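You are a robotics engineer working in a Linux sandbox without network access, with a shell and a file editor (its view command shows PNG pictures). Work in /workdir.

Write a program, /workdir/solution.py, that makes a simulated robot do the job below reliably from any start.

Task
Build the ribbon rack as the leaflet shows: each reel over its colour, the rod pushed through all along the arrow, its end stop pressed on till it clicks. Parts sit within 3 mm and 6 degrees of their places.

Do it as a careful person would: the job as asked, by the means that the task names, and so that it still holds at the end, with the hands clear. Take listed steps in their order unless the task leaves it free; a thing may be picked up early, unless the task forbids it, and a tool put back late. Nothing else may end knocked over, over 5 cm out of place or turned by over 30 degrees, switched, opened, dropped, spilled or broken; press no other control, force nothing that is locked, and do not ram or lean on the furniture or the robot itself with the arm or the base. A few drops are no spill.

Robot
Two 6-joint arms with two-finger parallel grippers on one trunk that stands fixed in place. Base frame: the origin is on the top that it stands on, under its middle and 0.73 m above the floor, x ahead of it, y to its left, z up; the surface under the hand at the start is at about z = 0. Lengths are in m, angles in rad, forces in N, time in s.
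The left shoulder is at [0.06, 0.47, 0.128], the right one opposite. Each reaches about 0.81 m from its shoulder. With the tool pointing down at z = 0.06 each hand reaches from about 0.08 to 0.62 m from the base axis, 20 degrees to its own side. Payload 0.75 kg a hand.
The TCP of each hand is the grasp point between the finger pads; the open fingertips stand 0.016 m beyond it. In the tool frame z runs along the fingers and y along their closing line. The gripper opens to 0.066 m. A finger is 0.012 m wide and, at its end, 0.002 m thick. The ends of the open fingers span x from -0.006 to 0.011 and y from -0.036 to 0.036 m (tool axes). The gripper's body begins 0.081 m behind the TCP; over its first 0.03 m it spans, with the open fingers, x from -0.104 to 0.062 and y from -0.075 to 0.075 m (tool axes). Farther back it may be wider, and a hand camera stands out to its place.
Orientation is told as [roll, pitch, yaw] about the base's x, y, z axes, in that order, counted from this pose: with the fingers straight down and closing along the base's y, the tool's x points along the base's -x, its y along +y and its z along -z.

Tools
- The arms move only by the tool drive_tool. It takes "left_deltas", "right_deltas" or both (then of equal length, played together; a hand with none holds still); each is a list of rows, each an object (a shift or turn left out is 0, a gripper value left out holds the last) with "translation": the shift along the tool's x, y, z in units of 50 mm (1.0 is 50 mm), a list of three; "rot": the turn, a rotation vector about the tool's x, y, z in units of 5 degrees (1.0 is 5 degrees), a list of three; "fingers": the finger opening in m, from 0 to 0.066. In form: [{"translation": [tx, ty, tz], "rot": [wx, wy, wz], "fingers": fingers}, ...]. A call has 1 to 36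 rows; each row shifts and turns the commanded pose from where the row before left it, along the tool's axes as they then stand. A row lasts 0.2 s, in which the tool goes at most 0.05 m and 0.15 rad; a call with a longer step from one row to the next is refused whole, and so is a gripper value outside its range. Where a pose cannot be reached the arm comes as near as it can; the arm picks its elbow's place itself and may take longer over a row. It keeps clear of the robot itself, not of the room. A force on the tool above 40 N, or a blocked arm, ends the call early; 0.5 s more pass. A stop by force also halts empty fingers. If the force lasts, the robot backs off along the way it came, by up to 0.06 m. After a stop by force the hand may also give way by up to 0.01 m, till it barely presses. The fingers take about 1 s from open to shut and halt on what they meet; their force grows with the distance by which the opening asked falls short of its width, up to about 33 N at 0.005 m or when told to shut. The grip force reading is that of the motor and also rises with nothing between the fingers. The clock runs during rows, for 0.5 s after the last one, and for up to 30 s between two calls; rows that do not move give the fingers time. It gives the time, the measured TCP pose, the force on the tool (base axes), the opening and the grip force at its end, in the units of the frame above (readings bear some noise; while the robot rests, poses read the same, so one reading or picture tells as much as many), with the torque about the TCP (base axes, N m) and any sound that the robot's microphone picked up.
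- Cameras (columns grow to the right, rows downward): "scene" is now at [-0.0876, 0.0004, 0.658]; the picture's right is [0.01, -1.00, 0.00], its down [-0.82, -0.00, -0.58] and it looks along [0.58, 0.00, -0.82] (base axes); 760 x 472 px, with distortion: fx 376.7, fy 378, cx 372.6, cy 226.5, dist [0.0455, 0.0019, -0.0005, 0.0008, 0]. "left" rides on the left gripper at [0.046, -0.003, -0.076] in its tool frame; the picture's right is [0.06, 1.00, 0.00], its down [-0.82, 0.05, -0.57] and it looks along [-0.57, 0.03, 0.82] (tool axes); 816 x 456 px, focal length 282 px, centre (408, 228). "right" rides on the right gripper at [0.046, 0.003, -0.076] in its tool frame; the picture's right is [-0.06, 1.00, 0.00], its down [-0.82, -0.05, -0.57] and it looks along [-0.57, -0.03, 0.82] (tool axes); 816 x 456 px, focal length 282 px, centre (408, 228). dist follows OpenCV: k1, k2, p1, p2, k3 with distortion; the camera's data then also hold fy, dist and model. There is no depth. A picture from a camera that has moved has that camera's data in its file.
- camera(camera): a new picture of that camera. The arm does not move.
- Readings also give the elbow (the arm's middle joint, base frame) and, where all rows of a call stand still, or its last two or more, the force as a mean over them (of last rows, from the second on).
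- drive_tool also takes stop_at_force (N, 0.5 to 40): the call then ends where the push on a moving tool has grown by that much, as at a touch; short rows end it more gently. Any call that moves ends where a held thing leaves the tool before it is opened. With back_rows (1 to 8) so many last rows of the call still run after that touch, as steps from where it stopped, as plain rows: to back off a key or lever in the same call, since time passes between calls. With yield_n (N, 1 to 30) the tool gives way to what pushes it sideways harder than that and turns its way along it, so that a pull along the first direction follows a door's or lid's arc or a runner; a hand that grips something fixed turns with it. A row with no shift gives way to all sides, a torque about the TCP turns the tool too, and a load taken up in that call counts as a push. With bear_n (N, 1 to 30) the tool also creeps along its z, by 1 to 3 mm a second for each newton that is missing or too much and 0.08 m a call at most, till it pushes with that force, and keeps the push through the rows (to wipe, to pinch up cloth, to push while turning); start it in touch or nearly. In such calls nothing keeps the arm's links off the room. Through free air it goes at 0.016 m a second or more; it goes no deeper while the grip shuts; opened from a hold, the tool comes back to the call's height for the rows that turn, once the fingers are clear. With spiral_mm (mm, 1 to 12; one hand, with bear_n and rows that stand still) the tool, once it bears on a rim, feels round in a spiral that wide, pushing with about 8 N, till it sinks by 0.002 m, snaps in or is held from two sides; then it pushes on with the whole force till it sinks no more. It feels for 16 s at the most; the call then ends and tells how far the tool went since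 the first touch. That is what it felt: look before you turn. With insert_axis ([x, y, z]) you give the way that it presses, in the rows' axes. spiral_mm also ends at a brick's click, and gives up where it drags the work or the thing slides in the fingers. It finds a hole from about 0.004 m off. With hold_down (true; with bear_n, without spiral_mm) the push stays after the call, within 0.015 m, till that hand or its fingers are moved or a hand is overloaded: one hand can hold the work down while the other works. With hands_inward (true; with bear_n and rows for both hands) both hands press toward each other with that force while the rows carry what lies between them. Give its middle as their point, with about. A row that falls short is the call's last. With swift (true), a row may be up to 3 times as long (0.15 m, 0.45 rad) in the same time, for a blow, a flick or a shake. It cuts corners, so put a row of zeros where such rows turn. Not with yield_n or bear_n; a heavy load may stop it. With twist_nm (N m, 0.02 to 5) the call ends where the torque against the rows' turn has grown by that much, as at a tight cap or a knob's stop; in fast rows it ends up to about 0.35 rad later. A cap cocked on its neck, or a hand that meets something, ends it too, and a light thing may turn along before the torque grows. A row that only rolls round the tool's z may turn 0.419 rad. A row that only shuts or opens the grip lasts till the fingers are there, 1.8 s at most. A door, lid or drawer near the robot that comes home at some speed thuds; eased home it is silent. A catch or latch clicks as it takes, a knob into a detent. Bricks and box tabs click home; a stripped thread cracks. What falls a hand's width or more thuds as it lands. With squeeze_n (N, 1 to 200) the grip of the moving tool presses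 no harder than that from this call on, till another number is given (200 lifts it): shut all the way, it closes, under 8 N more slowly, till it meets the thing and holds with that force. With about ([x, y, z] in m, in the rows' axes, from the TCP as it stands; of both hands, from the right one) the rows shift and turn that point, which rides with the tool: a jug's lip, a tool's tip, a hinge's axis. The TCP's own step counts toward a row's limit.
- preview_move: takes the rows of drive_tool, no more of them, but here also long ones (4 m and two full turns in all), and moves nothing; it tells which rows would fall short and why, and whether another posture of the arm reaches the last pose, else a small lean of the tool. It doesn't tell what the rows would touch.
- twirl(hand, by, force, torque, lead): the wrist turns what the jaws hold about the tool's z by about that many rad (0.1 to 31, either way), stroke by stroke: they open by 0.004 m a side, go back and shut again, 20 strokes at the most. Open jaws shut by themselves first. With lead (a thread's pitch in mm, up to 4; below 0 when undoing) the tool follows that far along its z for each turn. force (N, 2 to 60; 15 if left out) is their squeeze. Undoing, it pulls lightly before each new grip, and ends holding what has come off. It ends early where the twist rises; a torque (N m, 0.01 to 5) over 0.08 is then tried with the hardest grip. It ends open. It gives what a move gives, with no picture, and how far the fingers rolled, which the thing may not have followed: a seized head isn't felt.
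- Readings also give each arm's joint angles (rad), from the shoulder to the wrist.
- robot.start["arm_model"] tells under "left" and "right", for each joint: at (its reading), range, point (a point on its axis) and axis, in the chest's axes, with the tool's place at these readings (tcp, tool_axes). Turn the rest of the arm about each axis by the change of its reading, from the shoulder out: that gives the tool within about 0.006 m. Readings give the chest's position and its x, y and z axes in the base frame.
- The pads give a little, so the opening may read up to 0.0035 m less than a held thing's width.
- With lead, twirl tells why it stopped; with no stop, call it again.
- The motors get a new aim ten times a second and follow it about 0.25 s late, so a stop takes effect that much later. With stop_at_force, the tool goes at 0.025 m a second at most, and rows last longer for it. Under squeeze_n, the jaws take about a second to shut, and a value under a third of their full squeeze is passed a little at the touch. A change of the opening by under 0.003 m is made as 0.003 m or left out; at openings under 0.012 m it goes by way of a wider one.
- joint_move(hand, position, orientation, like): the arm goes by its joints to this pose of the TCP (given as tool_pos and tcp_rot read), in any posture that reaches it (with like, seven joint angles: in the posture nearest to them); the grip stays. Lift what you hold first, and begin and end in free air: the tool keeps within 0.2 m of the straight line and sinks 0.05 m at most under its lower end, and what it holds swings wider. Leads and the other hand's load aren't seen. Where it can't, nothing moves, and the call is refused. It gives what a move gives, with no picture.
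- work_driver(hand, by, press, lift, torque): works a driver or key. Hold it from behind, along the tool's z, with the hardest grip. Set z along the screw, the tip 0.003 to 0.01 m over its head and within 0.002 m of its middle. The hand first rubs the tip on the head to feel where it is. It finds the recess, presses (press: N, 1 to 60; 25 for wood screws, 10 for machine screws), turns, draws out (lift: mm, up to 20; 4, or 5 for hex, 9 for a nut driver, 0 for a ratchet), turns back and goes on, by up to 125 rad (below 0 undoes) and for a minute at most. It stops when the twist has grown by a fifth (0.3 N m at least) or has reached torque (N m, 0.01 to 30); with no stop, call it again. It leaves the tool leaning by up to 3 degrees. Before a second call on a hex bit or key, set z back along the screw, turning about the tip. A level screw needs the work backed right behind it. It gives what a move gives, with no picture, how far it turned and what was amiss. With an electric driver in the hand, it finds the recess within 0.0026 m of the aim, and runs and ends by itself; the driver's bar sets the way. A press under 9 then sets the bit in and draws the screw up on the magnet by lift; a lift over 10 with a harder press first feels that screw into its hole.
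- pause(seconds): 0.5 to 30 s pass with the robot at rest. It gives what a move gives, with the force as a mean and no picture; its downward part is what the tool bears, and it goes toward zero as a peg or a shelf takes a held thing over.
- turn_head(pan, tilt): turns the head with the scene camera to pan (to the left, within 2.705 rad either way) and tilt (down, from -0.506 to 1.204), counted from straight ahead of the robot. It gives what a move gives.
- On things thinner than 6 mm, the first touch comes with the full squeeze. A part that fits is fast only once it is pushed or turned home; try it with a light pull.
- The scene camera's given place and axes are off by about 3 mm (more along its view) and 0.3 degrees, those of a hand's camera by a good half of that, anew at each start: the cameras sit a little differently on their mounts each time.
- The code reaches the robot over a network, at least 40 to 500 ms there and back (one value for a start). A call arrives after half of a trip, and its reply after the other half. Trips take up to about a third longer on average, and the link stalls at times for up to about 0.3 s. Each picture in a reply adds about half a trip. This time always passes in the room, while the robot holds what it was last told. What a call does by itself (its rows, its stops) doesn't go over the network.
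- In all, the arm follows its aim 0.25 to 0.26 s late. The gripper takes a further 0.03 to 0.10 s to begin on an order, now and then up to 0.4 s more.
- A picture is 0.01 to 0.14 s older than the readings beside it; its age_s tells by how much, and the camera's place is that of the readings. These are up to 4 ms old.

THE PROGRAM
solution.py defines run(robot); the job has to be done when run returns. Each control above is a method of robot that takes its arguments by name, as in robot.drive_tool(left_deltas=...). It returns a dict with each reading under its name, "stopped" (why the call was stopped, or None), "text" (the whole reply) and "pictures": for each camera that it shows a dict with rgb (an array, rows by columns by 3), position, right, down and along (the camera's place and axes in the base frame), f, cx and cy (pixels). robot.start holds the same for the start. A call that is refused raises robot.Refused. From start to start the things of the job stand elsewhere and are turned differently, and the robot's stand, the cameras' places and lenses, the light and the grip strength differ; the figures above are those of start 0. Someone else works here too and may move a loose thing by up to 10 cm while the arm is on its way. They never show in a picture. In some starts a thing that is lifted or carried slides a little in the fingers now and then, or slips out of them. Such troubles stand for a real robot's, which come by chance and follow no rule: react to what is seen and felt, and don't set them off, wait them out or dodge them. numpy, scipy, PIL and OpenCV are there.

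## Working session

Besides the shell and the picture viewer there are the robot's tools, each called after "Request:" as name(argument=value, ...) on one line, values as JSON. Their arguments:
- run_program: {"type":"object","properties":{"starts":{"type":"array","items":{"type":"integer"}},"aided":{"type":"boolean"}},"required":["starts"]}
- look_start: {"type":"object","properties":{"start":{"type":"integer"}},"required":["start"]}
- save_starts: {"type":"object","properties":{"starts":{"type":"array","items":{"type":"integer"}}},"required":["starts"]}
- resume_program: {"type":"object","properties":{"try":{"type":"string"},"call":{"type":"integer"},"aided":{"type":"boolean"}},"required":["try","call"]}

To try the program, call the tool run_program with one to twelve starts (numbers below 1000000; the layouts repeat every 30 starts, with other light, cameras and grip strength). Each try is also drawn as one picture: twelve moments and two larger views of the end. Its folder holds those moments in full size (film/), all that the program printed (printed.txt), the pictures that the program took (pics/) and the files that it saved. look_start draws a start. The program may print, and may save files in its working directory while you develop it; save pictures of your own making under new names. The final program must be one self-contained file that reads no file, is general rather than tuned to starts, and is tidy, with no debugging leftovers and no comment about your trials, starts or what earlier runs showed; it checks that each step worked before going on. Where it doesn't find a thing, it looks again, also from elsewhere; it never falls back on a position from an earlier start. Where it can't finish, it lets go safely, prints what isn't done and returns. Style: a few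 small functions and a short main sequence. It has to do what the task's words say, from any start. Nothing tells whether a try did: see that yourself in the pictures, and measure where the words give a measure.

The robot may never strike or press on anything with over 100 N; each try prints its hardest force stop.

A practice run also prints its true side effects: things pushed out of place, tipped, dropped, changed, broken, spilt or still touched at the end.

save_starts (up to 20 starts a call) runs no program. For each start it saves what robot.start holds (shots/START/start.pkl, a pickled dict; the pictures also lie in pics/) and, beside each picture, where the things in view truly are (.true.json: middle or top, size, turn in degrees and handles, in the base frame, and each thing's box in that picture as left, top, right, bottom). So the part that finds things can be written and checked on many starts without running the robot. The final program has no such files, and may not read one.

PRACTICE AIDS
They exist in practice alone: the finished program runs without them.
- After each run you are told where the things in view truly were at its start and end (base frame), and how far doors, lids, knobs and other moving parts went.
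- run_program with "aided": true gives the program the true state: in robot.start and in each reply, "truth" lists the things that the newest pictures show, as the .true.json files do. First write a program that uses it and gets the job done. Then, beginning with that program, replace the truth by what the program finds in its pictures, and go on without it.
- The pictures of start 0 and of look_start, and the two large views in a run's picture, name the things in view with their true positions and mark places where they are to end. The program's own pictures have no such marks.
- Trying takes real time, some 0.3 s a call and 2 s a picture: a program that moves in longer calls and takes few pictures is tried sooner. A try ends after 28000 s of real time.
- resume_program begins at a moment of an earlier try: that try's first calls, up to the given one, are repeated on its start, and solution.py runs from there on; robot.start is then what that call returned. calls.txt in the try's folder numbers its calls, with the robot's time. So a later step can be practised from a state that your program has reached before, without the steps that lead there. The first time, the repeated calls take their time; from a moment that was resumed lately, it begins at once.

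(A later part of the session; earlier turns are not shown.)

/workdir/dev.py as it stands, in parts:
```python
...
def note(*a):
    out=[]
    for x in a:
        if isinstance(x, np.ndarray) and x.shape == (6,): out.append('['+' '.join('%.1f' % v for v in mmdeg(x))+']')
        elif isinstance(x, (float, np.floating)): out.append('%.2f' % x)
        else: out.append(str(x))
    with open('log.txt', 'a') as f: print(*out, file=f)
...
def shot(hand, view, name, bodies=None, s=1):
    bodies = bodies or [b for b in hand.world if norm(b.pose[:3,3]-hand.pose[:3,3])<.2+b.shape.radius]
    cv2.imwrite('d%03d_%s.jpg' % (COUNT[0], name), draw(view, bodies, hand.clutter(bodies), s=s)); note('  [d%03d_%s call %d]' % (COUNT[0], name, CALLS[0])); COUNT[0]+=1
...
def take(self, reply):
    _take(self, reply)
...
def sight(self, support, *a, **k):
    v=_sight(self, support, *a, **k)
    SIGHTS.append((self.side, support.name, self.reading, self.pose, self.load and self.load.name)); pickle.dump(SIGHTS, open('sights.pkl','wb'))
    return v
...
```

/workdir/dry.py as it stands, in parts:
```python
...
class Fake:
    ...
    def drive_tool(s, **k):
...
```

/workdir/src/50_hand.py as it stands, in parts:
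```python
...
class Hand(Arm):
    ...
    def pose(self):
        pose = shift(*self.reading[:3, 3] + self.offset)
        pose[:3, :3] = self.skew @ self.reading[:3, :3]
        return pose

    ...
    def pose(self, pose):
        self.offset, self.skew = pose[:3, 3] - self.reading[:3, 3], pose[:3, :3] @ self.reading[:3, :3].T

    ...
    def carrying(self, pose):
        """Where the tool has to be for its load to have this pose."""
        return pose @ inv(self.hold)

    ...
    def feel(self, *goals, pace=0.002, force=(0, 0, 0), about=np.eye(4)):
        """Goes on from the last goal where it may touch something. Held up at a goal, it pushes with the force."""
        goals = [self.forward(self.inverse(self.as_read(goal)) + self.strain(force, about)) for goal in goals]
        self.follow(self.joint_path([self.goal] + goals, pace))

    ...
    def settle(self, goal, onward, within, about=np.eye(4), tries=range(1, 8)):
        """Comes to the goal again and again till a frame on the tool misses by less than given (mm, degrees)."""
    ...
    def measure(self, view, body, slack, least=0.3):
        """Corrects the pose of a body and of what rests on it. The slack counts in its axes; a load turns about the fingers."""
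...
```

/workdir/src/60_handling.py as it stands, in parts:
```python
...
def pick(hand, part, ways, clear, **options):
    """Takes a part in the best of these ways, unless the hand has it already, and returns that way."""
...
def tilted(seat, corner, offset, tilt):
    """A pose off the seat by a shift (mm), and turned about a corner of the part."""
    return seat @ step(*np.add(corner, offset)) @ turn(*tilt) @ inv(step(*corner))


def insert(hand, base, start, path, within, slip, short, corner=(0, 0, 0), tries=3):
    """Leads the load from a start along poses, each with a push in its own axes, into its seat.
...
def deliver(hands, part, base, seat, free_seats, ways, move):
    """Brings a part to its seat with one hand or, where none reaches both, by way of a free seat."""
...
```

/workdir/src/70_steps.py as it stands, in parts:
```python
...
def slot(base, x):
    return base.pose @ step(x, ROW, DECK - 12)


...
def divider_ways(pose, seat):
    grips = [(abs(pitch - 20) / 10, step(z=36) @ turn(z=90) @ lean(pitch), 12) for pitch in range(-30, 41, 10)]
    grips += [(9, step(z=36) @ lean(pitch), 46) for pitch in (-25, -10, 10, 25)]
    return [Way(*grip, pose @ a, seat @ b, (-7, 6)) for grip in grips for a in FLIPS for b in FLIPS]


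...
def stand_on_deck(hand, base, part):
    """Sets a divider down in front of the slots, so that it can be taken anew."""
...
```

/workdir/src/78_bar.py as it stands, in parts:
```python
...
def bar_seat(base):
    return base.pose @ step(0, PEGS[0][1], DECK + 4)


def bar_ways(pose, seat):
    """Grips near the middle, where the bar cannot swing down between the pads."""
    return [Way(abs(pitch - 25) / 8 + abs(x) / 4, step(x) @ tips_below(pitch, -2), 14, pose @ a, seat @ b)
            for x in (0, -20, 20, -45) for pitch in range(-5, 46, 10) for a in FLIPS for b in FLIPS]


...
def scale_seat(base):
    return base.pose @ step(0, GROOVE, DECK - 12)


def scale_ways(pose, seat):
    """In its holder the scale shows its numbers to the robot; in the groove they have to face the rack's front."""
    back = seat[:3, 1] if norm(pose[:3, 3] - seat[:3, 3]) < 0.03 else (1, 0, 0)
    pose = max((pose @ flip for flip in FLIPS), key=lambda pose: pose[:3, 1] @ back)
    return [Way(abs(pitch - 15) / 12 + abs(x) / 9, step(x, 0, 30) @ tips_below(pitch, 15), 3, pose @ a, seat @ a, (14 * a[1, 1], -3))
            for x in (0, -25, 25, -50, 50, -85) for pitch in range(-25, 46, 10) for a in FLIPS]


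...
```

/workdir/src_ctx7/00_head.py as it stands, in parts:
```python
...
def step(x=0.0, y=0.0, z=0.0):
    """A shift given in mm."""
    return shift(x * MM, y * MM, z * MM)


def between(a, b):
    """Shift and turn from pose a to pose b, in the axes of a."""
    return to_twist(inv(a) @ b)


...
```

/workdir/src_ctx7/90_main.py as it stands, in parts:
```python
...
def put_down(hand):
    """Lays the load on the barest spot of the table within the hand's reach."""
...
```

```bash
cd /workdir; cat dev.py build.py ed.py tr.py mont.py; cat solution.py; diff -r src src_ctx7 | head -400
```

```text
import glob, pickle, time, json, sys
for _f in sorted(glob.glob('/workdir/src/*.py')):
    exec(compile(open(_f).read(), _f, 'exec'), globals())
np.set_printoptions(precision=3, suppress=True, linewidth=170)
from mont import mont
def things(r):
    T = {}
    for t in r['truth']: T.setdefault(t['name'], []).append(t)
    return T
def flat(t): return shift(*t['centre'][:2]) @ turn(z=t['yaw'])
def tool_of(r, h):
    P = shift(*r[h+'_tool_pos']); P[:3,:3] = Rotation.from_euler('xyz', r[h+'_tcp_rot']).as_matrix() @ np.diag([-1.,1,-1]); return P
def mmdeg(t): return np.r_[t[:3]*1000, t[3:]].round(2)
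def draw(view, bodies, others=(), s=1, spacing=3, raw=None):
    a = cv2.resize(np.uint8(view.rgb if raw is None else raw)[..., ::-1], None, fx=s, fy=s, interpolation=cv2.INTER_CUBIC)
    o = Outline(view, list(bodies), list(others), spacing); m = o.matches(view)
    for p, k in zip(view.project(o.points)[0], m):
        cv2.circle(a, tuple(np.int32(((p+.5)*s-.5)*16)), 10 if s > 1 else 6, (0, 255, 0) if k > .5 else (0, 255, 255) if k > .2 else (0, 0, 255), -1, cv2.LINE_AA, 4)
    return a
def snap(robot, state, cam, name):
    c = robot.camera(camera=cam)
    pickle.dump({'pic': c['pictures'][cam], 'truth': c.get('truth'), 'r': {k: v for k, v in state.items() if k not in ('pictures',)}, 'cam': cam}, open('%s.pkl' % name, 'wb'))
    return c
def P(xyz, yaw=0, pitch=0, roll=0): return shift(*xyz) @ turn(z=yaw) @ turn(y=pitch) @ turn(x=roll) @ DOWN
def note(*a):
    out=[]
    for x in a:
        if isinstance(x, np.ndarray) and x.shape == (6,): out.append('['+' '.join('%.1f' % v for v in mmdeg(x))+']')
        elif isinstance(x, (float, np.floating)): out.append('%.2f' % x)
        else: out.append(str(x))
    with open('log.txt', 'a') as f: print(*out, file=f)
COUNT=[0]
def shot(hand, view, name, bodies=None, s=1):
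    bodies = bodies or [b for b in hand.world if norm(b.pose[:3,3]-hand.pose[:3,3])<.2+b.shape.radius]
    cv2.imwrite('d%03d_%s.jpg' % (COUNT[0], name), draw(view, bodies, hand.clutter(bodies), s=s)); note('  [d%03d_%s call %d]' % (COUNT[0], name, CALLS[0])); COUNT[0]+=1
def true_world(start):
    T = things(start); W = {}
    W['base'] = Body('base', BASE, flat(T['rack base'][0]))
    c = np.array([t['centre'] for t in T['divider']]); m = c.mean(0); d = c[-1]-c[0]; yaw = np.degrees(np.arctan2(d[1], d[0]))
    W['divider tray'] = Body('divider tray', DIVIDER_TRAY, shift(*m[:2]) @ turn(z=yaw))
    for i in range(6): W['divider%d' % i] = Body('divider%d' % i, DIVIDER, W['divider tray'].pose @ shift((2.5-i)*.044, 0, .006))
    c = {k: np.array(T[k.replace(' reel',' ribbon reel')][0]['centre']) for k in RIBBONS}; yaw = T['red ribbon reel'][0]['yaw']-90
    W['reel tray'] = Body('reel tray', REEL_TRAY, shift(*np.mean(list(c.values()), 0)[:2]) @ turn(z=yaw))
    for k in RIBBONS: W[k] = Body(k, REELS[k], shift(*c[k]) @ turn(z=yaw))
    t = T['reel rod'][0]; W['rod tray'] = Body('rod tray', ROD_TRAY, flat(t) @ turn(z=90)); W['rod'] = Body('rod', ROD, W['rod tray'].pose @ shift(z=.025))
    W['stop'] = Body('stop', STOP, W['rod tray'].pose @ shift(0, -.051, .016))
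    W['bar'] = Body('bar', BAR, flat(T['guide bar'][0]))
    W['scale tray'] = Body('scale tray', SCALE_TRAY, flat(T['brass inch scale'][0])); W['scale'] = Body('scale', SCALE, W['scale tray'].pose @ shift(z=.004))
    for k, b in W.items():
        if k.startswith('divider'): b.on = W['divider tray']
        if k in RIBBONS: b.on = W['reel tray']
        if k in ('rod', 'stop'): b.on = W['rod tray']
        if k == 'scale': b.on = W['scale tray']
    return W
LOG=[]
_take=Arm.take
def take(self, reply):
    _take(self, reply)
_play=Arm.play_out
def play_out(self, aims):
    try: _play(self, aims)
    finally:
        LOG.append(dict(side=self.side, t=self.reply['time'], aim=self.inverse(aims[-1]), q=self.joints, f=self.force, m=np.array(self.reply[self.side+'_torque']), n=len(aims)))
        if len(LOG) % 10 == 0: pickle.dump(LOG, open('log.pkl', 'wb'))
Arm.play_out=play_out
def truth_of(robot, name, near, cam='scene'):
    T = things(robot.camera(camera=cam)).get(name, [])
    return min(T, key=lambda t: norm(np.array(t['centre'])-near)) if T else None

CALLS=[0]
class Counted:
    def __init__(self, robot): self.r = robot; self.start = robot.start; self.Refused = robot.Refused
    def __getattr__(self, name):
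        f = getattr(self.r, name)
        def g(**k):
            CALLS[0] += 1
            r = f(**k)
            if r.get('truth'):
                with open('truths.jsonl', 'a') as o: print(json.dumps([CALLS[0], k.get('camera'), r.get('time'), r['truth']], default=str), file=o)
            if r.get('heard'): note('   HEARD', CALLS[0], r['heard'])
            if r.get('stopped'): note('   STOPPED', CALLS[0], r['stopped'])
            return r
        return g
def begin(robot):
    W = true_world(robot.start); world = list(W.values())
    hands = [Hand(robot, side, world) for side in ('left', 'right')]
    hands[0].mate, hands[1].mate = hands[::-1]
    for a in hands:
        p = [.3, .4*a.sign, .26]
        a.take(robot.joint_move(hand=a.side, position=p, orientation=[0, 0, 0])); a.aim = P(p)
        a.calibrate()
    return W, hands
def save(name, W, hands):
    r = hands[0].robot
    for h in hands: h.robot = None
    pickle.dump((W, hands, CALLS[0]), open(name.replace(' ', '_') + '.state', 'wb'))
    for h in hands: h.robot = r
    note('SAVED', name, 'after call', CALLS[0], 'time', max(h.reply['time'] for h in hands))
def load(path, robot):
    W, hands, CALLS[0] = pickle.load(open(path, 'rb'))
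    for h in hands: h.robot = robot
    if not hasattr(W, 'leaflet'):
        import t31
        W.leaflet = Body('leaflet', LEAFLET, np.eye(4)); W.append(W.leaflet); W.locate(t31.scene(path.split('/')[-2]), W.leaflet)
        W.parts = [*W.dividers, *W.reels, W.rod, W.stop, W.bar, W.scale]
        for r in W.reels: r.name += ' reel'
        for h in hands: h.way = None
    for h in hands:
        if not hasattr(h, 'trim'): h.trim = np.array([h.sag, h.sag])
    hands[0].mate, hands[1].mate = hands[::-1]
    return W, hands

SIGHTS=[]
_sight=Hand.sight
def sight(self, support, *a, **k):
    v=_sight(self, support, *a, **k)
    SIGHTS.append((self.side, support.name, self.reading, self.pose, self.load and self.load.name)); pickle.dump(SIGHTS, open('sights.pkl','wb'))
    return v
Hand.sight=sight
def keep(hand, view, name):
    r=hand.robot; hand.robot=hand.mate.robot=None; sl=view.slopes; view.slopes=None; rgb=view.rgb; view.rgb=np.float16(rgb)
    pickle.dump((hand, view), open(name+'.view','wb')); hand.robot=hand.mate.robot=r; view.slopes=sl; view.rgb=rgb
def reshape(W):
    for k, b in W.items():
        b.shape = DIVIDER if k[:-1] == 'divider' else REELS[k] if k in REELS else globals()[k.upper().replace(' ', '_')]
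def true_in(robot, name, frame, cam):
    T = things(robot.camera(camera=cam)); t = T.get(name, [None])[0]
    if t: return (apply(inv(frame), t['centre'])*1000).round(1).tolist(), t.get('yaw'), t.get('tilt'), t.get('foot_top_z'), T.get('rack base', [{}])[0].get('centre')
def overview(view, kit):
    cv2.imwrite('d%03d_scene.jpg' % COUNT[0], draw(view, list(kit), [], s=2)); note('  [d%03d_scene call %d]' % (COUNT[0], CALLS[0])); COUNT[0]+=1
import glob, sys
text = ''.join(open(f).read() for f in sorted(glob.glob('/workdir/src/*.py')))
if 'dev' in sys.argv:
    open('/workdir/solution.py', 'w').write("import sys; sys.path.insert(0,'/workdir')\nfrom dev import *\n")
else:
    open('/workdir/solution.py', 'w').write(''.join(l for l in text.splitlines(True) if not l.rstrip().endswith('# dev')))
def sub(f,a,b):
    f='/workdir/src/'+f+'.py'; s=open(f).read(); assert s.count(a)==1,(f,a,s.count(a)); open(f,'w').write(s.replace(a,b))
def cut(f,a,b,new):
    f='/workdir/src/'+f+'.py'; s=open(f).read(); i=s.index(a); j=s.index(b,i) if b else len(s); open(f,'w').write(s[:i]+new+s[j:])
"""tr.py run name lo hi : truth of a part in the rack's frame (mm), printed when it changes"""
import json, sys, numpy as np
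run,name,lo,hi=sys.argv[1],sys.argv[2],int(sys.argv[3]),int(sys.argv[4]); base=None; last=None
for l in open(f'/workdir/runs/{run}/truths.jsonl'):
    c,cam,t,T=json.loads(l)
    b=[x for x in T if x['name']=='rack base']
    if b: base=b[0]
    if lo<=c<=hi:
        a=np.radians(base['yaw']); out=[]
        for x in T:
            if x['name']==name:
                d=np.array(x['centre'])-base['centre']; out.append('(%.0f %.0f %.0f) yaw %.0f tilt %s z %s'%(1000*(d[0]*np.cos(a)+d[1]*np.sin(a)),1000*(-d[0]*np.sin(a)+d[1]*np.cos(a)),x['centre'][2]*1000,(x['yaw']-base['yaw']+180)%360-180,x.get('tilt'),x.get('foot_top_z')))
        s=' | '.join(out)+'  base %s'%base['centre'][:2]
        if s!=last and out: print(c,cam or '',s)
        last=s
import sys, cv2, pickle, numpy as np
def load(f):
    if f.endswith('.pkl'):
        d = pickle.load(open(f,'rb')); a = d['pic']['rgb'][..., ::-1]; cam = d.get('cam')
    else:
        a = cv2.imread(f); cam = 'scene' if 'scene' in f else 'h'
    return a
def mont(files, cols=2, scale=1.0, out='v/a.png', crop=None, rot=False):
    ims = []
    for f in files:
        a = load(f) if isinstance(f, str) else f
        if crop: a = a[crop[1]:crop[3], crop[0]:crop[2]]
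        if rot: a = cv2.rotate(a, cv2.ROTATE_180)
        a = cv2.resize(a, None, fx=scale, fy=scale, interpolation=cv2.INTER_CUBIC if scale > 1 else cv2.INTER_AREA)
        if isinstance(f, str): cv2.putText(a, f.split('/')[-1][:-4], (3, 14), 0, 0.5, (0, 255, 255), 1)
        ims.append(a)
    H = max(a.shape[0] for a in ims); W = max(a.shape[1] for a in ims)
    R = -(-len(ims)//cols)
    m = np.zeros((R*H, cols*W, 3), np.uint8)
    for i, a in enumerate(ims):
        m[i//cols*H:i//cols*H+a.shape[0], i%cols*W:i%cols*W+a.shape[1]] = a
    cv2.imwrite(out, m)
if __name__ == '__main__':
    import argparse
    p = argparse.ArgumentParser(); p.add_argument('files', nargs='+'); p.add_argument('-c', type=int, default=2); p.add_argument('-s', type=float, default=1); p.add_argument('-o', default='v/a.png'); p.add_argument('-k', type=int, nargs=4); p.add_argument('-r', action='store_true')
    a = p.parse_args(); mont(a.files, a.c, a.s, a.o, a.k, a.r)
import sys; sys.path.insert(0,'/workdir')
import dev
from dev import *
_steps=dev.steps
def again(hands,kit):
    kit.scale.loose=True; set_scale(hands,kit)
def some(kit):
    s=_steps(kit); return s[:3]+s[-2:]+[('scale b',again)]
dev.steps=some
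diff -r src/40_arm.py src_ctx7/40_arm.py
27c27
<         self.aim, self.goal, self.trim = self.reading, self.reading, np.zeros((2, 6))
---
>         self.aim, self.goal, self.sag = self.reading, self.reading, np.zeros(6)
44,47d43
<     def elbow(self, pose):
<         q = self.inverse(pose)
<         return apply(turn(z=q[0]) @ turn(y=q[1]), (0, 0, self.links[0])) + self.shoulder
< 
76,77c72,73
<     def strain(self, force, about=np.eye(4)):
<         """How far each joint has to be aimed ahead for a frame on the tool to push with this force."""
---
>     def strain(self, force):
>         """How far each joint has to be aimed ahead for the tool to push with this force."""
79c75
<         shifts = np.array([((self.forward(q + nudge) - self.forward(q)) @ about)[:3, 3] for nudge in 0.01 * np.eye(6)])
---
>         shifts = np.array([(self.forward(q + nudge) - self.forward(q))[:3, 3] for nudge in 0.01 * np.eye(6)])
86c82
<     def play_out(self, aims):
---
>     def play_out(self, aims, **options):
90c86
<             self.take(self.robot.drive_tool(**{self.side + '_deltas': self.rows(part)}))
---
>             self.take(self.robot.drive_tool(**{self.side + '_deltas': self.rows(part)}, **options))
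101,102c97
<         length = max(norm(goal[:3, 3] - start[:3, 3]), abs(last - first)[:3].max() / 200)
<         count = int(max(length / pace, swing / 5.5)) + 1
---
>         count = int(max(norm(goal[:3, 3] - start[:3, 3]) / pace, swing / 5.5)) + 1
118,122c113,114
<     def follow(self, path, gain=0):
<         """Leads the joints along a path, each aimed ahead by its sag and by the play that friction gives it.
< 
<         With a gain, what a joint misses at the end trims its lag for the way that it last went.
<         """
---
>     def follow(self, path, **options):
>         """Leads the joints along a path, each aimed ahead by its sag and by the play that friction gives it."""
125c117
<             rising, most = np.int8(q > before), np.minimum(12 * abs(q - before), 1)
---
>             most = np.minimum(8 * abs(q - before), 1)
127,128c119
<             wanted = rising.choose(self.trim) + reach @ (SAG + (0.5 - rising) * PLAY)
<             lag += np.clip(wanted - lag, -most, most)
---
>             lag += np.clip(self.sag + reach @ (SAG - np.sign(q - before) * PLAY / 2) - lag, -most, most)
131,132c122
<         self.play_out(aims)
<         self.trim[rising, range(6)] += gain * np.clip(self.joints - path[-1], -0.6, 0.6) * (abs(wanted - lag) < 0.05)
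---
>         self.play_out(aims, **options)
135c125
<         """Backs off, and comes to the goal with each joint moving the way that leads onward."""
---
>         """Backs off, comes to the goal with each joint moving the way that leads onward, and learns from the miss."""
138,141c128,130
<         self.follow(np.linspace(now, back, int(abs(back - now).max() / 0.8) + 5), gain)
<         note('     back', (self.joints - back).round(2).tolist())  # dev
<         self.follow(np.linspace(back, q, 7), gain)
<         note('     forth', (self.joints - q).round(2).tolist(), self.trim.round(2).tolist())  # dev
---
>         steps = int(abs(back - now).max() / 0.8) + 2
>         self.follow(np.vstack([np.linspace(now, back, steps + 1), np.linspace(back, q, 7)]))
>         self.sag += gain * np.clip(self.joints - q, -0.6, 0.6)
143c132
<     def grip(self, opening):
---
>     def grip(self, opening, **options):
146c135
<             self.take(self.robot.drive_tool(**{self.side + '_deltas': [{'fingers': min(opening, 66) * MM}]}))
---
>             self.take(self.robot.drive_tool(**{self.side + '_deltas': [{'fingers': min(opening, 66) * MM}]}, **options))
diff -r src/50_hand.py src_ctx7/50_hand.py
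6c6
< CLEAR, ELBOW_ROOM, ENOUGH_ROOM = 0.105, 0.095, 16
---
> CLEAR, ENOUGH_ROOM = 0.105, 16
68,69c68
<         rooms = [ENOUGH_ROOM, self.room(read), self.clearance(apply(read, HAND_CORNERS)),
<                  (ELBOW_ROOM - self.sign * (self.elbow(read) - self.shoulder)[1]) / (2 * MM)]
---
>         rooms = [ENOUGH_ROOM, self.room(read), self.clearance(apply(read, HAND_CORNERS))]
88c87
<         self.trim -= self.trim.mean(0) / 2
---
>         self.sag *= 0.5
90,93c89,91
<     def feel(self, *goals, pace=0.002, force=(0, 0, 0), about=np.eye(4)):
<         """Goes on from the last goal where it may touch something. Held up at a goal, it pushes with the force."""
<         goals = [self.forward(self.inverse(self.as_read(goal)) + self.strain(force, about)) for goal in goals]
<         self.follow(self.joint_path([self.goal] + goals, pace))
---
>     def feel(self, *goals, pace=0.002, **options):
>         """Goes on from the last goal where it may touch something."""
>         self.follow(self.joint_path([self.goal] + [self.as_read(goal) for goal in goals], pace), **options)
106c104
<     def settle(self, goal, onward, within, about=np.eye(4), tries=range(1, 8)):
---
>     def settle(self, goal, onward, within, about=np.eye(4), tries=8):
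108c106
<         for attempt in range(tries.stop):
---
>         for attempt in range(tries):
112c110
<             if attempt in tries and (abs(miss) < in_metres(within) * (1 + attempt / 8)).all():
---
>             if (abs(miss) < in_metres(within) * (1 + attempt / 8)).all():
diff -r src/60_handling.py src_ctx7/60_handling.py
66c66
<     hand.settle(backed(goal, clear), goal, (2, 1.5, 3, 1, 1, 1), tries=range(4))
---
>     hand.settle(backed(goal, clear), goal, (2, 1.5, 3, 1, 1, 1), tries=4)
71d70
<         note('  opening', hand.opening * 1000)  # dev
110,116c109,112
< def insert(hand, base, start, path, within, slip, short, corner=(0, 0, 0), tries=3):
<     """Leads the load from a start along poses, each with a push in its own axes, into its seat.
< 
<     Tells whether it got to less than so much (mm) short of the last pose.
<     """
<     part, end = hand.load, path[-1][0]
<     hand.fly(hand.carrying(step(z=25) @ start))
---
> def insert(hand, base, path, within, slip, short, tries=3):
>     """Leads the load along a path into its seat. Tells whether it got to within so much (mm) of the path's end."""
>     part = hand.load
>     hand.fly(hand.carrying(step(z=25) @ path[0]))
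119c115
<         hand.move(hand.carrying(step(z=4) @ start), pace=0.008)
---
>         hand.move(hand.carrying(step(z=4) @ path[0]), pace=0.008)
123,126c119,122
<         hand.settle(hand.carrying(start), hand.carrying(path[0][0]), within, hand.hold @ step(*corner))
<         for pose, push in path:
<             hand.feel(hand.carrying(pose), pace=0.001, force=end[:3, :3] @ push, about=hand.hold @ step(*corner))
<             note('   way', between(pose, part.pose), end[:3, :3].T @ hand.force)  # dev
---
>         hand.settle(hand.carrying(path[0]), hand.carrying(path[1]), within, hand.hold)
>         lower = hand.sink(hand.carrying(path[1]))
>         if path[2:]:
>             hand.feel(*[lower @ hand.carrying(pose) for pose in path[2:]])
130,131c126,127
<         note(' INSERT', part.name, attempt, between(end, part.pose), hand.force)  # dev
<         if part.pose[2, 3] < end[2, 3] + short * MM:
---
>         note(' INSERT', part.name, attempt, between(path[-1], part.pose), hand.force)  # dev
>         if part.pose[2, 3] < path[-1][2, 3] + short * MM:
135,145d130
< 
< 
< def corner_first(way, corner, stages):
<     """A start and a path from stages, each a corner's shift (mm), the shares of the way's tilts, and a push (N).
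< 
<     They count along x and y towards the walls that this corner meets.
<     """
<     toward = np.r_[np.sign(corner[:2]), 1]
<     path = [(tilted(way.put_as, corner, toward * offset, np.multiply(way.tilt, shares)), toward * push)
<             for offset, shares, push in stages]
<     return path[0][0], path[1:]
diff -r src/70_steps.py src_ctx7/70_steps.py
5,12d4
< DIVIDER_STAGES = (((-1.5, -3, 21), (1, 1), (0, 0, 0)),
<                   ((-1.5, -3, 10.5), (1, 1), (0, 0, -2)),
<                   ((0.5, -3, 10), (1, 1), (3, 0, -1.5)),
<                   ((0.3, 0.3, 9), (1, 0.5), (1, 1.5, -1.5)),
<                   ((0.2, 0.3, 8), (0, 0), (0.5, 1.5, -1.5)),
<                   ((0, 0, 1.5), (0, 0), (0, 0, -1)))
< 
< 
24c16
<     return [Way(*grip, pose @ a, seat @ b, (-7, 6)) for grip in grips for a in FLIPS for b in FLIPS]
---
>     return [Way(*grip, pose @ a, seat @ b, (-5, 5)) for grip in grips for a in FLIPS for b in FLIPS]
48,49c40,42
<     start, path = corner_first(way, (6, 23, 0), DIVIDER_STAGES)
<     if not insert(hand, base, start, path, (0.8, 1.5, 2.5, 1, 1, 0.8), (1, 0.5, 0.2, 1, 0.5, 0.5), 4.5, (6, 23, 0), tries=2):
---
>     path = [tilted(way.put_as, (6, 23, 0), offset, np.multiply(way.tilt, k)) for *offset, k in
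>             ((-1, -3, 21, 1), (-1, -3, 9, 1), (1.5, 2, 7, 1), (1, 1.5, 4, 0.4), (0, 0, 1, 0))]
>     if not insert(hand, base, path, (0.8, 1.5, 3.5, 1, 1, 0.8), (1, 0.5, 0.2, 1, 0.5, 0.5), 4.5, tries=2):
58,59c51,52
<     start, path = way.put_as @ step(z=52), [(way.put_as @ step(z=3.5), (0, 0, 0))]
<     if not insert(hand, base, start, path, (0.7, 2, 3, 9, 1, 1), (1, 0.5, 0.5, 0.01, 0.5, 0.5), 13):
---
>     path = [way.put_as @ step(z=z) for z in (52, 3.5)]
>     if not insert(hand, base, path, (0.7, 2, 3, 9, 1, 1), (1, 0.5, 0.5, 0.01, 0.5, 0.5), 13):
diff -r src/75_rod.py src_ctx7/75_rod.py
178c178
<     if not insert(hand, base, step(z=12) @ seat, [(seat, (0, 0, -1))], (3, 1, 3, 9, 2, 2), (1, 0.2, 1, 0.01, 1, 0.5), 2):
---
>     if not insert(hand, base, [step(z=z) @ seat for z in (12, 0)], (3, 1, 3, 9, 2, 2), (1, 0.2, 1, 0.01, 1, 0.5), 2):
diff -r src/78_bar.py src_ctx7/78_bar.py
5,10c5
< SCALE_STAGES = (((-4, -1.5, 21), (1, 1), (0, 0, 0)),
<                 ((-4, -1.5, 9.5), (1, 1), (0, 0, -1)),
<                 ((-4, 0.5, 9), (1, 1), (0, 1.5, -1)),
<                 ((0.7, 0, 6.5), (0.3, 1), (2.5, 0.3, -0.5)),
<                 ((0.7, 0, 5), (0, 0), (2, 0, 0)),
<                 ((0, 0, 0.5), (0, 0), (0, 0, 0)))
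---
> GROOVE_DEPTH = 12
18,20c13,15
<     """Grips near the middle, where the bar cannot swing down between the pads."""
<     return [Way(abs(pitch - 25) / 8 + abs(x) / 4, step(x) @ tips_below(pitch, -2), 14, pose @ a, seat @ b)
<             for x in (0, -20, 20, -45) for pitch in range(-5, 46, 10) for a in FLIPS for b in FLIPS]
---
>     """Grips near one end, from where the camera sees along the bar to its other end."""
>     return [Way(abs(pitch - 25) / 8 + (x + 100) / 8, step(x) @ tips_below(pitch, -2), 14, pose @ a, seat @ b)
>             for x in (-100, -60) for pitch in range(-5, 46, 10) for a in FLIPS for b in FLIPS]
25,26c20,21
<     start, *path = (way.put_as @ step(z=z) for z in (23, 9, 1))
<     if not insert(hand, base, start, [(pose, (0, 0, -1)) for pose in path], (1.2, 0.7, 2, 2, 0.6, 0.25), (1, 0.3, 1, 0.3, 1.5, 0.5), 3):
---
>     path = [tilted(way.put_as, (-115, 0, 0), (0, 0, z), (0, -pitch)) for z, pitch in ((20, 1), (9, 1), (1, 0))]
>     if not insert(hand, base, path, (1.2, 0.7, 2, 2, 0.6, 0.25), (1, 0.3, 1, 0.3, 1.5, 0.5), 3):
33c28
<     return base.pose @ step(0, GROOVE, DECK - 12)
---
>     return base.pose @ step(0, GROOVE, DECK - GROOVE_DEPTH)
40,41c35,36
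<     return [Way(abs(pitch - 15) / 12 + abs(x) / 9, step(x, 0, 30) @ tips_below(pitch, 15), 3, pose @ a, seat @ a, (14 * a[1, 1], -3))
<             for x in (0, -25, 25, -50, 50, -85) for pitch in range(-25, 46, 10) for a in FLIPS]
---
>     return [Way(abs(pitch - 15) / 8 + (x + 85) / 12, step(x, 0, 30) @ tips_below(pitch, 16), 3, pose @ a, seat @ a, (10 * a[1, 1], -4))
>             for x in (-85, -50) for pitch in range(-5, 46, 10) for a in FLIPS]
46,48c41,44
<     corner = -101.6, -1.45 * np.sign(way.tilt[0]), 0
<     start, path = corner_first(way, corner, SCALE_STAGES)
<     if not insert(hand, base, start, path, (2, 0.8, 2, 1, 0.6, 0.3), (0.01, 0.3, 0.01, 0.5, 0.01, 0.5), 5, corner):
---
>     away = np.sign(way.tilt[0])
>     path = [tilted(way.put_as, (-101.6, -1.45 * away, 0), (x, y * away, GROOVE_DEPTH + z), np.multiply(way.tilt, k))
>             for x, y, z, *k in ((4, -0.5, 6, 1, 1), (4, -0.5, -3, 1, 1), (-2, 0, -6, 0.2, 1), (-1.5, 0, -8, 0, 0.25), (0, 0, -11, 0, 0))]
>     if not insert(hand, base, path, (2, 0.6, 2, 1, 0.6, 0.3), (1.5, 0.3, 1.5, 0.5, 3, 0.5), 8):
51c47
<     check_seated(hand, scale, way.put_as, (2, 0.3, 4, 1, 2.5, 0.3))
---
>     check_seated(hand, scale, way.put_as, (0.5, 0.3, 2, 1, 1, 0.3))
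```

```bash
cd /workdir; cp -r src src_ctx8; ls runs | tail -20; cat > solution.py <<'EOF'
import sys; sys.path.insert(0,'/workdir')
import dev
from dev import *
rng=np.random.default_rng(1)
def spiral(hand, force, wide):
    down = hand.pose[:3,:3].T @ np.array([0,0,-1.])
    t0=hand.reply['time']; before=hand.reading
    hand.take(hand.robot.drive_tool(**{hand.side+'_deltas':[{}]*3}, bear_n=force, spiral_mm=wide, insert_axis=down.tolist()))
    note('  SPIRAL %.1f s'%(hand.reply['time']-t0), (hand.reading[:3,3]-before[:3,3])*1000, hand.reply['text'][:420].replace('\n',' | '))
    hand.aim=hand.goal=hand.reading
def trials(hand, base, seat, top, variants, within, slip):
    part=hand.load
    hand.fly(hand.carrying(step(z=25+top) @ seat))
    hand.measure(hand.sight(base, FIRST_LOOK), part, slip)
    for off, tilt, corner, force, wide in variants:
        start=tilted(seat, corner, (*off, top), tilt)
        hand.move(hand.carrying(step(z=4) @ start), pace=0.008)
        hand.measure(hand.sight(base), part, slip)
        hand.settle(hand.carrying(start), hand.carrying(step(z=-8) @ start), within, hand.hold, tries=range(4))
        note(' START', part.name, off, tilt, force, wide, between(seat, part.pose))
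        spiral(hand, force, wide)
        view=hand.sight(base); hand.measure(view, part, slip); shot(hand, view, 'in')
        note(' RESULT', part.name, between(seat, part.pose), hand.force)
        hand.feel(step(z=top+6) @ hand.pose, pace=0.004)
        b=base.pose
def div(hands, kit, part, x, free):
    def move(hand, part, base, seat):
        way = pick(hand, part, divider_ways(part.pose, seat), 45, gap=12)
        V=[((0,0),(0,0),(0,0,0),8,3), ((1,-1),(0,0),(0,0,0),8,3), ((-1,1),(0,0),(0,0,0),8,4), ((0,-2),(-4,0),(0,23,0),8,3), ((1,-2),(-4,0),(0,23,0),8,3),((-1,-2),(-4,3),(6,23,0),8,3)]
        trials(hand, base, way.put_as, 16, V, (0.8, 1.5, 2.5, 1, 1, 0.5), (1, 0.5, 0.2, 1, 0.5, 0.5))
        stand_on_deck(hand, base, part)
    deliver(hands, part, kit.base, slot(kit.base, x), [], divider_ways, move)
def bar(hands, kit):
    def move(hand, part, base, seat):
        way = pick(hand, part, bar_ways(part.pose, seat), 20)
        V=[(o,(0,0),(0,0,0),f,w) for o,f,w in (((0,0),6,4),((2,0),6,4),((-2,1),6,4),((0,-2),6,5))]
        trials(hand, base, way.put_as, 21, V, (1.2, 0.7, 2, 2, 0.6, 0.25), (1, 0.3, 1, 0.3, 1.5, 0.5))
        put_down(hand)
    deliver(hands, kit.bar, kit.base, bar_seat(kit.base), [], bar_ways, move)
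def scale(hands, kit):
    def move(hand, part, base, seat):
        way = pick(hand, part, scale_ways(part.pose, seat), 25, gap=14)
        V=[(o,(0,0),(0,0,0),f,w) for o,f,w in (((0,0),6,3),((1,1),6,3),((-1,-1),6,3),((0,0),6,4))]
        trials(hand, base, way.put_as, 16, V, (1, 0.8, 2, 1, 0.6, 0.25), (0.01, 0.3, 0.01, 0.5, 0.01, 0.5))
        raise SystemExit
    deliver(hands, kit.scale, kit.base, scale_seat(kit.base), [], scale_ways, move)
_steps=dev.steps
def some(kit):
    s=_steps(kit); return [('divider', div, *s[0][2:]), ('bar', bar), ('scale', scale)]
dev.steps=some
dev.TRIES=1
_run=run
def run(robot):
    try: _run(robot)
    except SystemExit: pass
EOF
```

```text
045_start81
046_start64
046_start65
046_start66
046_start69
046_start72
046_start74
046_start75
046_start81
047_start64
047_start66
048_start64
048_start66
048_start69
048_start74
048_start81
049_start64
049_start66
049_start69
049_start74
```

Request:
run_program(starts=[66], aided=true)

```text
start 66: the program ran to its end; ended at 596 s after 245 calls; force stops 0; side effects: rr scale is still touched; picture: runs/050_start66/film.png
truly, at the start (base frame, m): rack base middle [0.344, -0.059, 0.021], turned -97.0 degrees; divider middle [0.212, 0.34, 0.037], turned -120.0 degrees; divider middle [0.19, 0.302, 0.037], turned -120.0 degrees; divider middle [0.168, 0.264, 0.037], turned -120.0 degrees; divider middle [0.146, 0.226, 0.037], turned -120.0 degrees; divider middle [0.124, 0.188, 0.037], turned -120.0 degrees; divider middle [0.102, 0.15, 0.037], turned -120.0 degrees; red ribbon reel middle [0.342, 0.229, 0.034], turned -4.0 degrees; yellow ribbon reel middle [0.353, 0.394, 0.034], turned -4.0 degrees; green ribbon reel middle [0.338, 0.174, 0.034], turned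 -4.0 degrees; blue ribbon reel middle [0.346, 0.284, 0.034], turned -4.0 degrees; purple ribbon reel middle [0.349, 0.339, 0.034], turned -4.0 degrees; reel rod middle [0.216, -0.407, 0.025], turned 2.0 degrees; guide bar middle [0.522, -0.377, 0.005], turned -160.0 degrees; brass inch scale middle [0.199, -0.089, 0.019], turned -114.0 degrees; black end stop middle [0.267, -0.403, 0.016], turned -178.0 degrees
truly, at the end (base frame, m): rack base middle [0.342, -0.063, 0.021], turned -95.0 degrees; divider middle [0.212, 0.34, 0.037], turned -120.0 degrees; divider middle [0.19, 0.302, 0.037], turned -120.0 degrees; divider middle [0.168, 0.264, 0.037], turned -120.0 degrees; divider middle [0.146, 0.226, 0.037], turned -120.0 degrees; divider middle [0.124, 0.188, 0.037], turned -120.0 degrees; divider middle [0.249, -0.154, 0.006], turned 86.0 degrees; red ribbon reel middle [0.342, 0.229, 0.034], turned -4.0 degrees; yellow ribbon reel middle [0.353, 0.394, 0.034], turned -4.0 degrees; green ribbon reel middle [0.338, 0.174, 0.034], turned -4.0 degrees; blue ribbon reel middle [0.346, 0.284, 0.034], turned -4.0 degrees; purple ribbon reel middle [0.349, 0.339, 0.034], turned -4.0 degrees; reel rod middle [0.216, -0.407, 0.025], turned 2.0 degrees; guide bar middle [0.105, -0.158, 0.005], turned -98.0 degrees; brass inch scale middle [0.299, -0.052, 0.058], turned -95.0 degrees; black end stop middle [0.267, -0.403, 0.016], turned -178.0 degrees
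```

```bash
cd /workdir; grep -E "START|SPIRAL|RESULT|TROUBLE|STOPPED" runs/050_start66/log.txt | cut -c1-520
```

```text
 START divider (0, 0) (0, 0) 8 3 [-0.2 -0.3 14.8 0.2 -0.1 0.2]
  SPIRAL 18.4 s [  1.4  -1.  -16.6] time: 100.4 | left_tool_pos: [0.2999, 0.3999, 0.2565] | left_tcp_rot: [0.004, 0.012, 0.0] | left_contact_force: [-0.3, -0.4, -0.2] | left_mean force: [0.25, -0.19, 0.07] | left_torque: [0.03, 0.03, 0.02] | left_gripper_width: 0.0659 | left_finger_force: 0.0 | left_joint angles: [0.283, -0.349, 0.0, 1.834, 0.0, 1.67, 0.283] | left_elbow: [0.015, 0.4827, 0.4301] | right_tool_pos: [0.3563, -0.1619, 0.0484] | right_tcp_rot: [0.085, -0.515, -1
 RESULT divider [0.9 -0.1 -1.6 -0.3 -0.9 -0.0] [ 2.1  5.  11.4]
 START divider (1, -1) (0, 0) 8 3 [0.1 -0.5 13.6 0.2 0.1 0.3]
  SPIRAL 18.2 s [  1.9  -1.  -16. ] time: 131.7 | left_tool_pos: [0.2998, 0.4002, 0.2564] | left_tcp_rot: [0.004, 0.01, 0.0] | left_contact_force: [0.9, -1.1, -0.4] | left_mean force: [0.13, -0.05, 0.0] | left_torque: [-0.01, 0.01, 0.03] | left_gripper_width: 0.0659 | left_finger_force: 0.0 | left_joint angles: [0.283, -0.349, 0.0, 1.834, 0.0, 1.67, 0.281] | left_elbow: [0.015, 0.4827, 0.4301] | right_tool_pos: [0.3572, -0.1619, 0.0474] | right_tcp_rot: [0.089, -0.501, -1.7
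 RESULT divider [1.0 0.1 -2.1 0.1 -0.2 0.2] [ 1.   6.6 11.6]
 START divider (-1, 1) (0, 0) 8 4 [-0.6 1.2 15.2 -0.3 -0.1 0.1]
   STOPPED 52 stopped in row 3 (right hand): it sank and bears again, or is held from two sides; the commanded pose is now the measured one
  SPIRAL 8.5 s [ -0.2  -2.5 -17.7] time: 149.6 | left_tool_pos: [0.2998, 0.4002, 0.2564] | left_tcp_rot: [0.004, 0.01, 0.0] | left_contact_force: [0.1, 0.0, -0.8] | left_mean force: [0.19, -0.05, -0.03] | left_torque: [0.02, -0.02, 0.0] | left_gripper_width: 0.0659 | left_finger_force: 0.0 | left_joint angles: [0.283, -0.349, 0.0, 1.834, 0.0, 1.67, 0.281] | left_elbow: [0.015, 0.4827, 0.4301] | right_tool_pos: [0.3572, -0.162, 0.0473] | right_tcp_rot: [0.072, -0.499, -1.70
 RESULT divider [1.7 0.0 -2.2 -0.6 0.2 -0.4] [ 0.8  1.6 -1. ]
 START divider (0, -2) (-4, 0) 8 3 [-0.5 -2.0 19.7 -3.7 -0.0 0.2]
  SPIRAL 19.0 s [  5.7  -2.4 -21.7] time: 178.2 | left_tool_pos: [0.2998, 0.4002, 0.2564] | left_tcp_rot: [0.004, 0.01, -0.002] | left_contact_force: [0.2, -1.1, 0.9] | left_mean force: [0.07, 0.01, 0.03] | left_torque: [0.03, 0.03, 0.03] | left_gripper_width: 0.0659 | left_finger_force: 0.0 | left_joint angles: [0.283, -0.349, 0.0, 1.834, 0.0, 1.67, 0.281] | left_elbow: [0.015, 0.4827, 0.4301] | right_tool_pos: [0.3616, -0.162, 0.0472] | right_tcp_rot: [-0.019, -0.511, -1.
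 RESULT divider [1.9 -0.9 -1.7 -4.8 -0.1 0.9] [-5.7  7.  13. ]
 START divider (1, -2) (-4, 0) 8 3 [7.2 6.2 16.2 -4.2 0.0 -1.4]
  SPIRAL 17.6 s [ 2.1  0.9 -6.5] time: 213.5 | left_tool_pos: [0.2997, 0.4002, 0.2564] | left_tcp_rot: [0.004, 0.01, -0.002] | left_contact_force: [0.4, 1.3, 0.0] | left_mean force: [-0.07, -0.1, -0.03] | left_torque: [0.03, 0.03, -0.02] | left_gripper_width: 0.0659 | left_finger_force: 0.0 | left_joint angles: [0.283, -0.349, 0.0, 1.834, 0.0, 1.67, 0.281] | left_elbow: [0.015, 0.4827, 0.4301] | right_tool_pos: [0.3739, -0.1678, 0.0593] | right_tcp_rot: [-0.014, -0.502, 
 RESULT divider [4.1 7.5 10.1 -3.9 0.8 -1.0] [ 8.6 12.1 10.9]
 START divider (-1, -2) (-4, 3) 8 3 [-1.6 -3.9 17.6 -4.2 3.2 -0.3]
   STOPPED 87 stopped in row 3 (right hand): it sank and bears again, or is held from two sides; the commanded pose is now the measured one
  SPIRAL 7.1 s [  1.2  -4.9 -10.8] time: 237.8 | left_tool_pos: [0.2998, 0.4002, 0.2564] | left_tcp_rot: [0.004, 0.01, -0.002] | left_contact_force: [-0.4, 0.3, 0.1] | left_mean force: [0.01, 0.03, 0.04] | left_torque: [-0.04, -0.04, 0.0] | left_gripper_width: 0.0659 | left_finger_force: 0.1 | left_joint angles: [0.283, -0.349, 0.0, 1.834, 0.0, 1.67, 0.281] | left_elbow: [0.015, 0.4827, 0.4301] | right_tool_pos: [0.3631, -0.1668, 0.0551] | right_tcp_rot: [-0.03, -0.449, -1
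 RESULT divider [3.1 -3.4 6.8 -3.9 3.6 -0.3] [-1.1  0.5 -0.6]
 START guide bar (0, 0) (0, 0) 6 4 [-12.5 0.5 6.4 0.8 2.5 0.6]
   STOPPED 126 stopped in row 3 (right hand): it sank and bears again, or is held from two sides; the commanded pose is now the measured one
  SPIRAL 15.1 s [  3.5   0.7 -11.2] time: 320.9 | left_tool_pos: [0.2997, 0.4002, 0.2564] | left_tcp_rot: [0.004, 0.01, -0.002] | left_contact_force: [-0.2, 0.6, -0.6] | left_mean force: [-0.08, -0.04, -0.01] | left_torque: [-0.03, -0.02, 0.01] | left_gripper_width: 0.0659 | left_finger_force: 0.1 | left_joint angles: [0.283, -0.349, 0.0, 1.834, 0.0, 1.67, 0.281] | left_elbow: [0.015, 0.4827, 0.4301] | right_tool_pos: [0.3232, -0.0684, 0.0357] | right_tcp_rot: [-0.012, -0.1
 RESULT guide bar [-9.9 -2.2 -4.7 1.2 2.7 2.0] [ 0.5 -0.5 -0.5]
 START guide bar (2, 0) (0, 0) 6 4 [0.4 -0.2 17.1 0.2 0.5 0.0]
  SPIRAL 19.1 s [  3.7  -0.9 -22. ] time: 357.4 | left_tool_pos: [0.2997, 0.4002, 0.2564] | left_tcp_rot: [0.004, 0.01, -0.002] | left_contact_force: [-0.2, -0.8, 0.3] | left_mean force: [0.01, -0.04, 0.0] | left_torque: [-0.01, 0.0, 0.0] | left_gripper_width: 0.0659 | left_finger_force: 0.0 | left_joint angles: [0.283, -0.349, 0.0, 1.834, 0.0, 1.67, 0.281] | left_elbow: [0.015, 0.4827, 0.4301] | right_tool_pos: [0.3259, -0.0589, 0.0358] | right_tcp_rot: [-0.038, -0.222, 1.
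 RESULT guide bar [0.1 -5.4 -4.6 -0.1 0.3 -1.4] [ 2.4 -0.9  9. ]
 START guide bar (-2, 1) (0, 0) 6 4 [-2.9 1.5 19.0 0.2 0.0 0.1]
  SPIRAL 18.8 s [  4.4  -1.3 -23.7] time: 393.4 | left_tool_pos: [0.2997, 0.4002, 0.2564] | left_tcp_rot: [0.004, 0.01, -0.002] | left_contact_force: [-0.1, 1.3, -0.2] | left_mean force: [0.03, -0.02, 0.06] | left_torque: [0.01, -0.01, 0.01] | left_gripper_width: 0.0659 | left_finger_force: 0.0 | left_joint angles: [0.283, -0.349, 0.0, 1.834, 0.0, 1.67, 0.281] | left_elbow: [0.015, 0.4827, 0.4301] | right_tool_pos: [0.3243, -0.0625, 0.0358] | right_tcp_rot: [-0.037, -0.227,
 RESULT guide bar [-3.3 -4.0 -4.6 -0.1 -0.1 -0.1] [ -3.9 -10.3   8.5]
 START guide bar (0, -2) (0, 0) 6 5 [-0.4 -2.3 19.9 0.2 0.3 -0.2]
  SPIRAL 18.8 s [  6.2  -6.6 -24.4] time: 428.9 | left_tool_pos: [0.2998, 0.4002, 0.2564] | left_tcp_rot: [0.004, 0.01, -0.002] | left_contact_force: [-0.7, -0.2, -0.1] | left_mean force: [0.0, 0.0, -0.02] | left_torque: [-0.01, 0.01, -0.01] | left_gripper_width: 0.0659 | left_finger_force: 0.2 | left_joint angles: [0.283, -0.349, 0.0, 1.834, 0.0, 1.67, 0.281] | left_elbow: [0.015, 0.4827, 0.4301] | right_tool_pos: [0.3299, -0.0649, 0.036] | right_tcp_rot: [-0.042, -0.241, 
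 RESULT guide bar [-5.1 -10.4 -4.2 -0.2 -0.9 -0.3] [-0.6  2.5 10.4]
 START scale (0, 0) (0, 0) 6 3 [-0.7 -0.2 15.4 0.0 0.2 -0.2]
   STOPPED 204 stopped in row 3 (right hand): it sank and bears again, or is held from two sides; the commanded pose is now the measured one
  SPIRAL 16.3 s [ -2.3   1.  -13.2] time: 502.4 | left_tool_pos: [0.2997, 0.4002, 0.2564] | left_tcp_rot: [0.004, 0.01, -0.002] | left_contact_force: [-0.4, -0.2, -0.8] | left_mean force: [0.04, 0.0, -0.05] | left_torque: [-0.02, 0.0, -0.06] | left_gripper_width: 0.0659 | left_finger_force: 0.0 | left_joint angles: [0.283, -0.349, 0.0, 1.834, 0.0, 1.67, 0.281] | left_elbow: [0.015, 0.4827, 0.4301] | right_tool_pos: [0.2998, -0.0535, 0.0411] | right_tcp_rot: [-0.064, -0.223,
 RESULT scale [0.9 0.0 2.2 -0.7 -0.5 -0.0] [-2.1 -4.6 -2.1]
 START scale (1, 1) (0, 0) 6 3 [1.3 0.7 16.2 0.1 0.0 0.1]
  SPIRAL 18.3 s [ -2.2  -2.3 -17.1] time: 537.2 | left_tool_pos: [0.2997, 0.4002, 0.2564] | left_tcp_rot: [0.004, 0.01, -0.002] | left_contact_force: [0.2, -0.2, -0.6] | left_mean force: [-0.05, 0.01, 0.09] | left_torque: [-0.03, 0.0, 0.02] | left_gripper_width: 0.0659 | left_finger_force: 0.0 | left_joint angles: [0.283, -0.349, 0.0, 1.834, 0.0, 1.67, 0.281] | left_elbow: [0.015, 0.4827, 0.4301] | right_tool_pos: [0.2984, -0.0548, 0.038] | right_tcp_rot: [-0.077, -0.241, 1
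 RESULT scale [0.7 -0.2 -0.9 -1.4 -1.4 0.0] [ 6.3 -1.2  4.6]
 START scale (-1, -1) (0, 0) 6 3 [-2.2 0.9 13.2 0.2 0.3 0.1]
   STOPPED 230 stopped in row 3 (right hand): it sank and bears again, or is held from two sides; the commanded pose is now the measured one
  SPIRAL 7.3 s [  0.9   1.5 -13.9] time: 561.8 | left_tool_pos: [0.2998, 0.4002, 0.2564] | left_tcp_rot: [0.004, 0.01, -0.002] | left_contact_force: [0.0, -0.8, -0.5] | left_mean force: [0.01, 0.01, 0.09] | left_torque: [-0.02, 0.01, -0.03] | left_gripper_width: 0.0659 | left_finger_force: 0.1 | left_joint angles: [0.283, -0.349, 0.0, 1.834, 0.0, 1.67, 0.281] | left_elbow: [0.015, 0.4827, 0.4301] | right_tool_pos: [0.295, -0.0568, 0.0373] | right_tcp_rot: [-0.021, -0.217, 
 RESULT scale [0.4 -1.1 -0.7 0.0 -0.3 -0.1] [-2.4 -3.3 -2.1]
 START scale (0, 0) (0, 0) 6 4 [-1.6 -6.6 16.7 -0.2 -0.0 0.2]
   STOPPED 243 stopped in row 3 (right hand): it sank and bears again, or is held from two sides; the commanded pose is now the measured one
  SPIRAL 14.5 s [ -6.2   8.2 -12.9] time: 593.8 | left_tool_pos: [0.2997, 0.4002, 0.2564] | left_tcp_rot: [0.004, 0.01, -0.002] | left_contact_force: [0.3, 0.3, -0.7] | left_mean force: [0.0, 0.07, 0.03] | left_torque: [-0.01, -0.02, 0.0] | left_gripper_width: 0.0659 | left_finger_force: 0.0 | left_joint angles: [0.283, -0.349, 0.0, 1.834, 0.0, 1.67, 0.281] | left_elbow: [0.015, 0.4827, 0.4301] | right_tool_pos: [0.2952, -0.05, 0.0419] | right_tcp_rot: [-0.031, -0.236, 1.52
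 RESULT scale [7.5 -1.1 3.7 -0.5 -1.3 -0.5] [-2.6 -3.8 -2.6]
```

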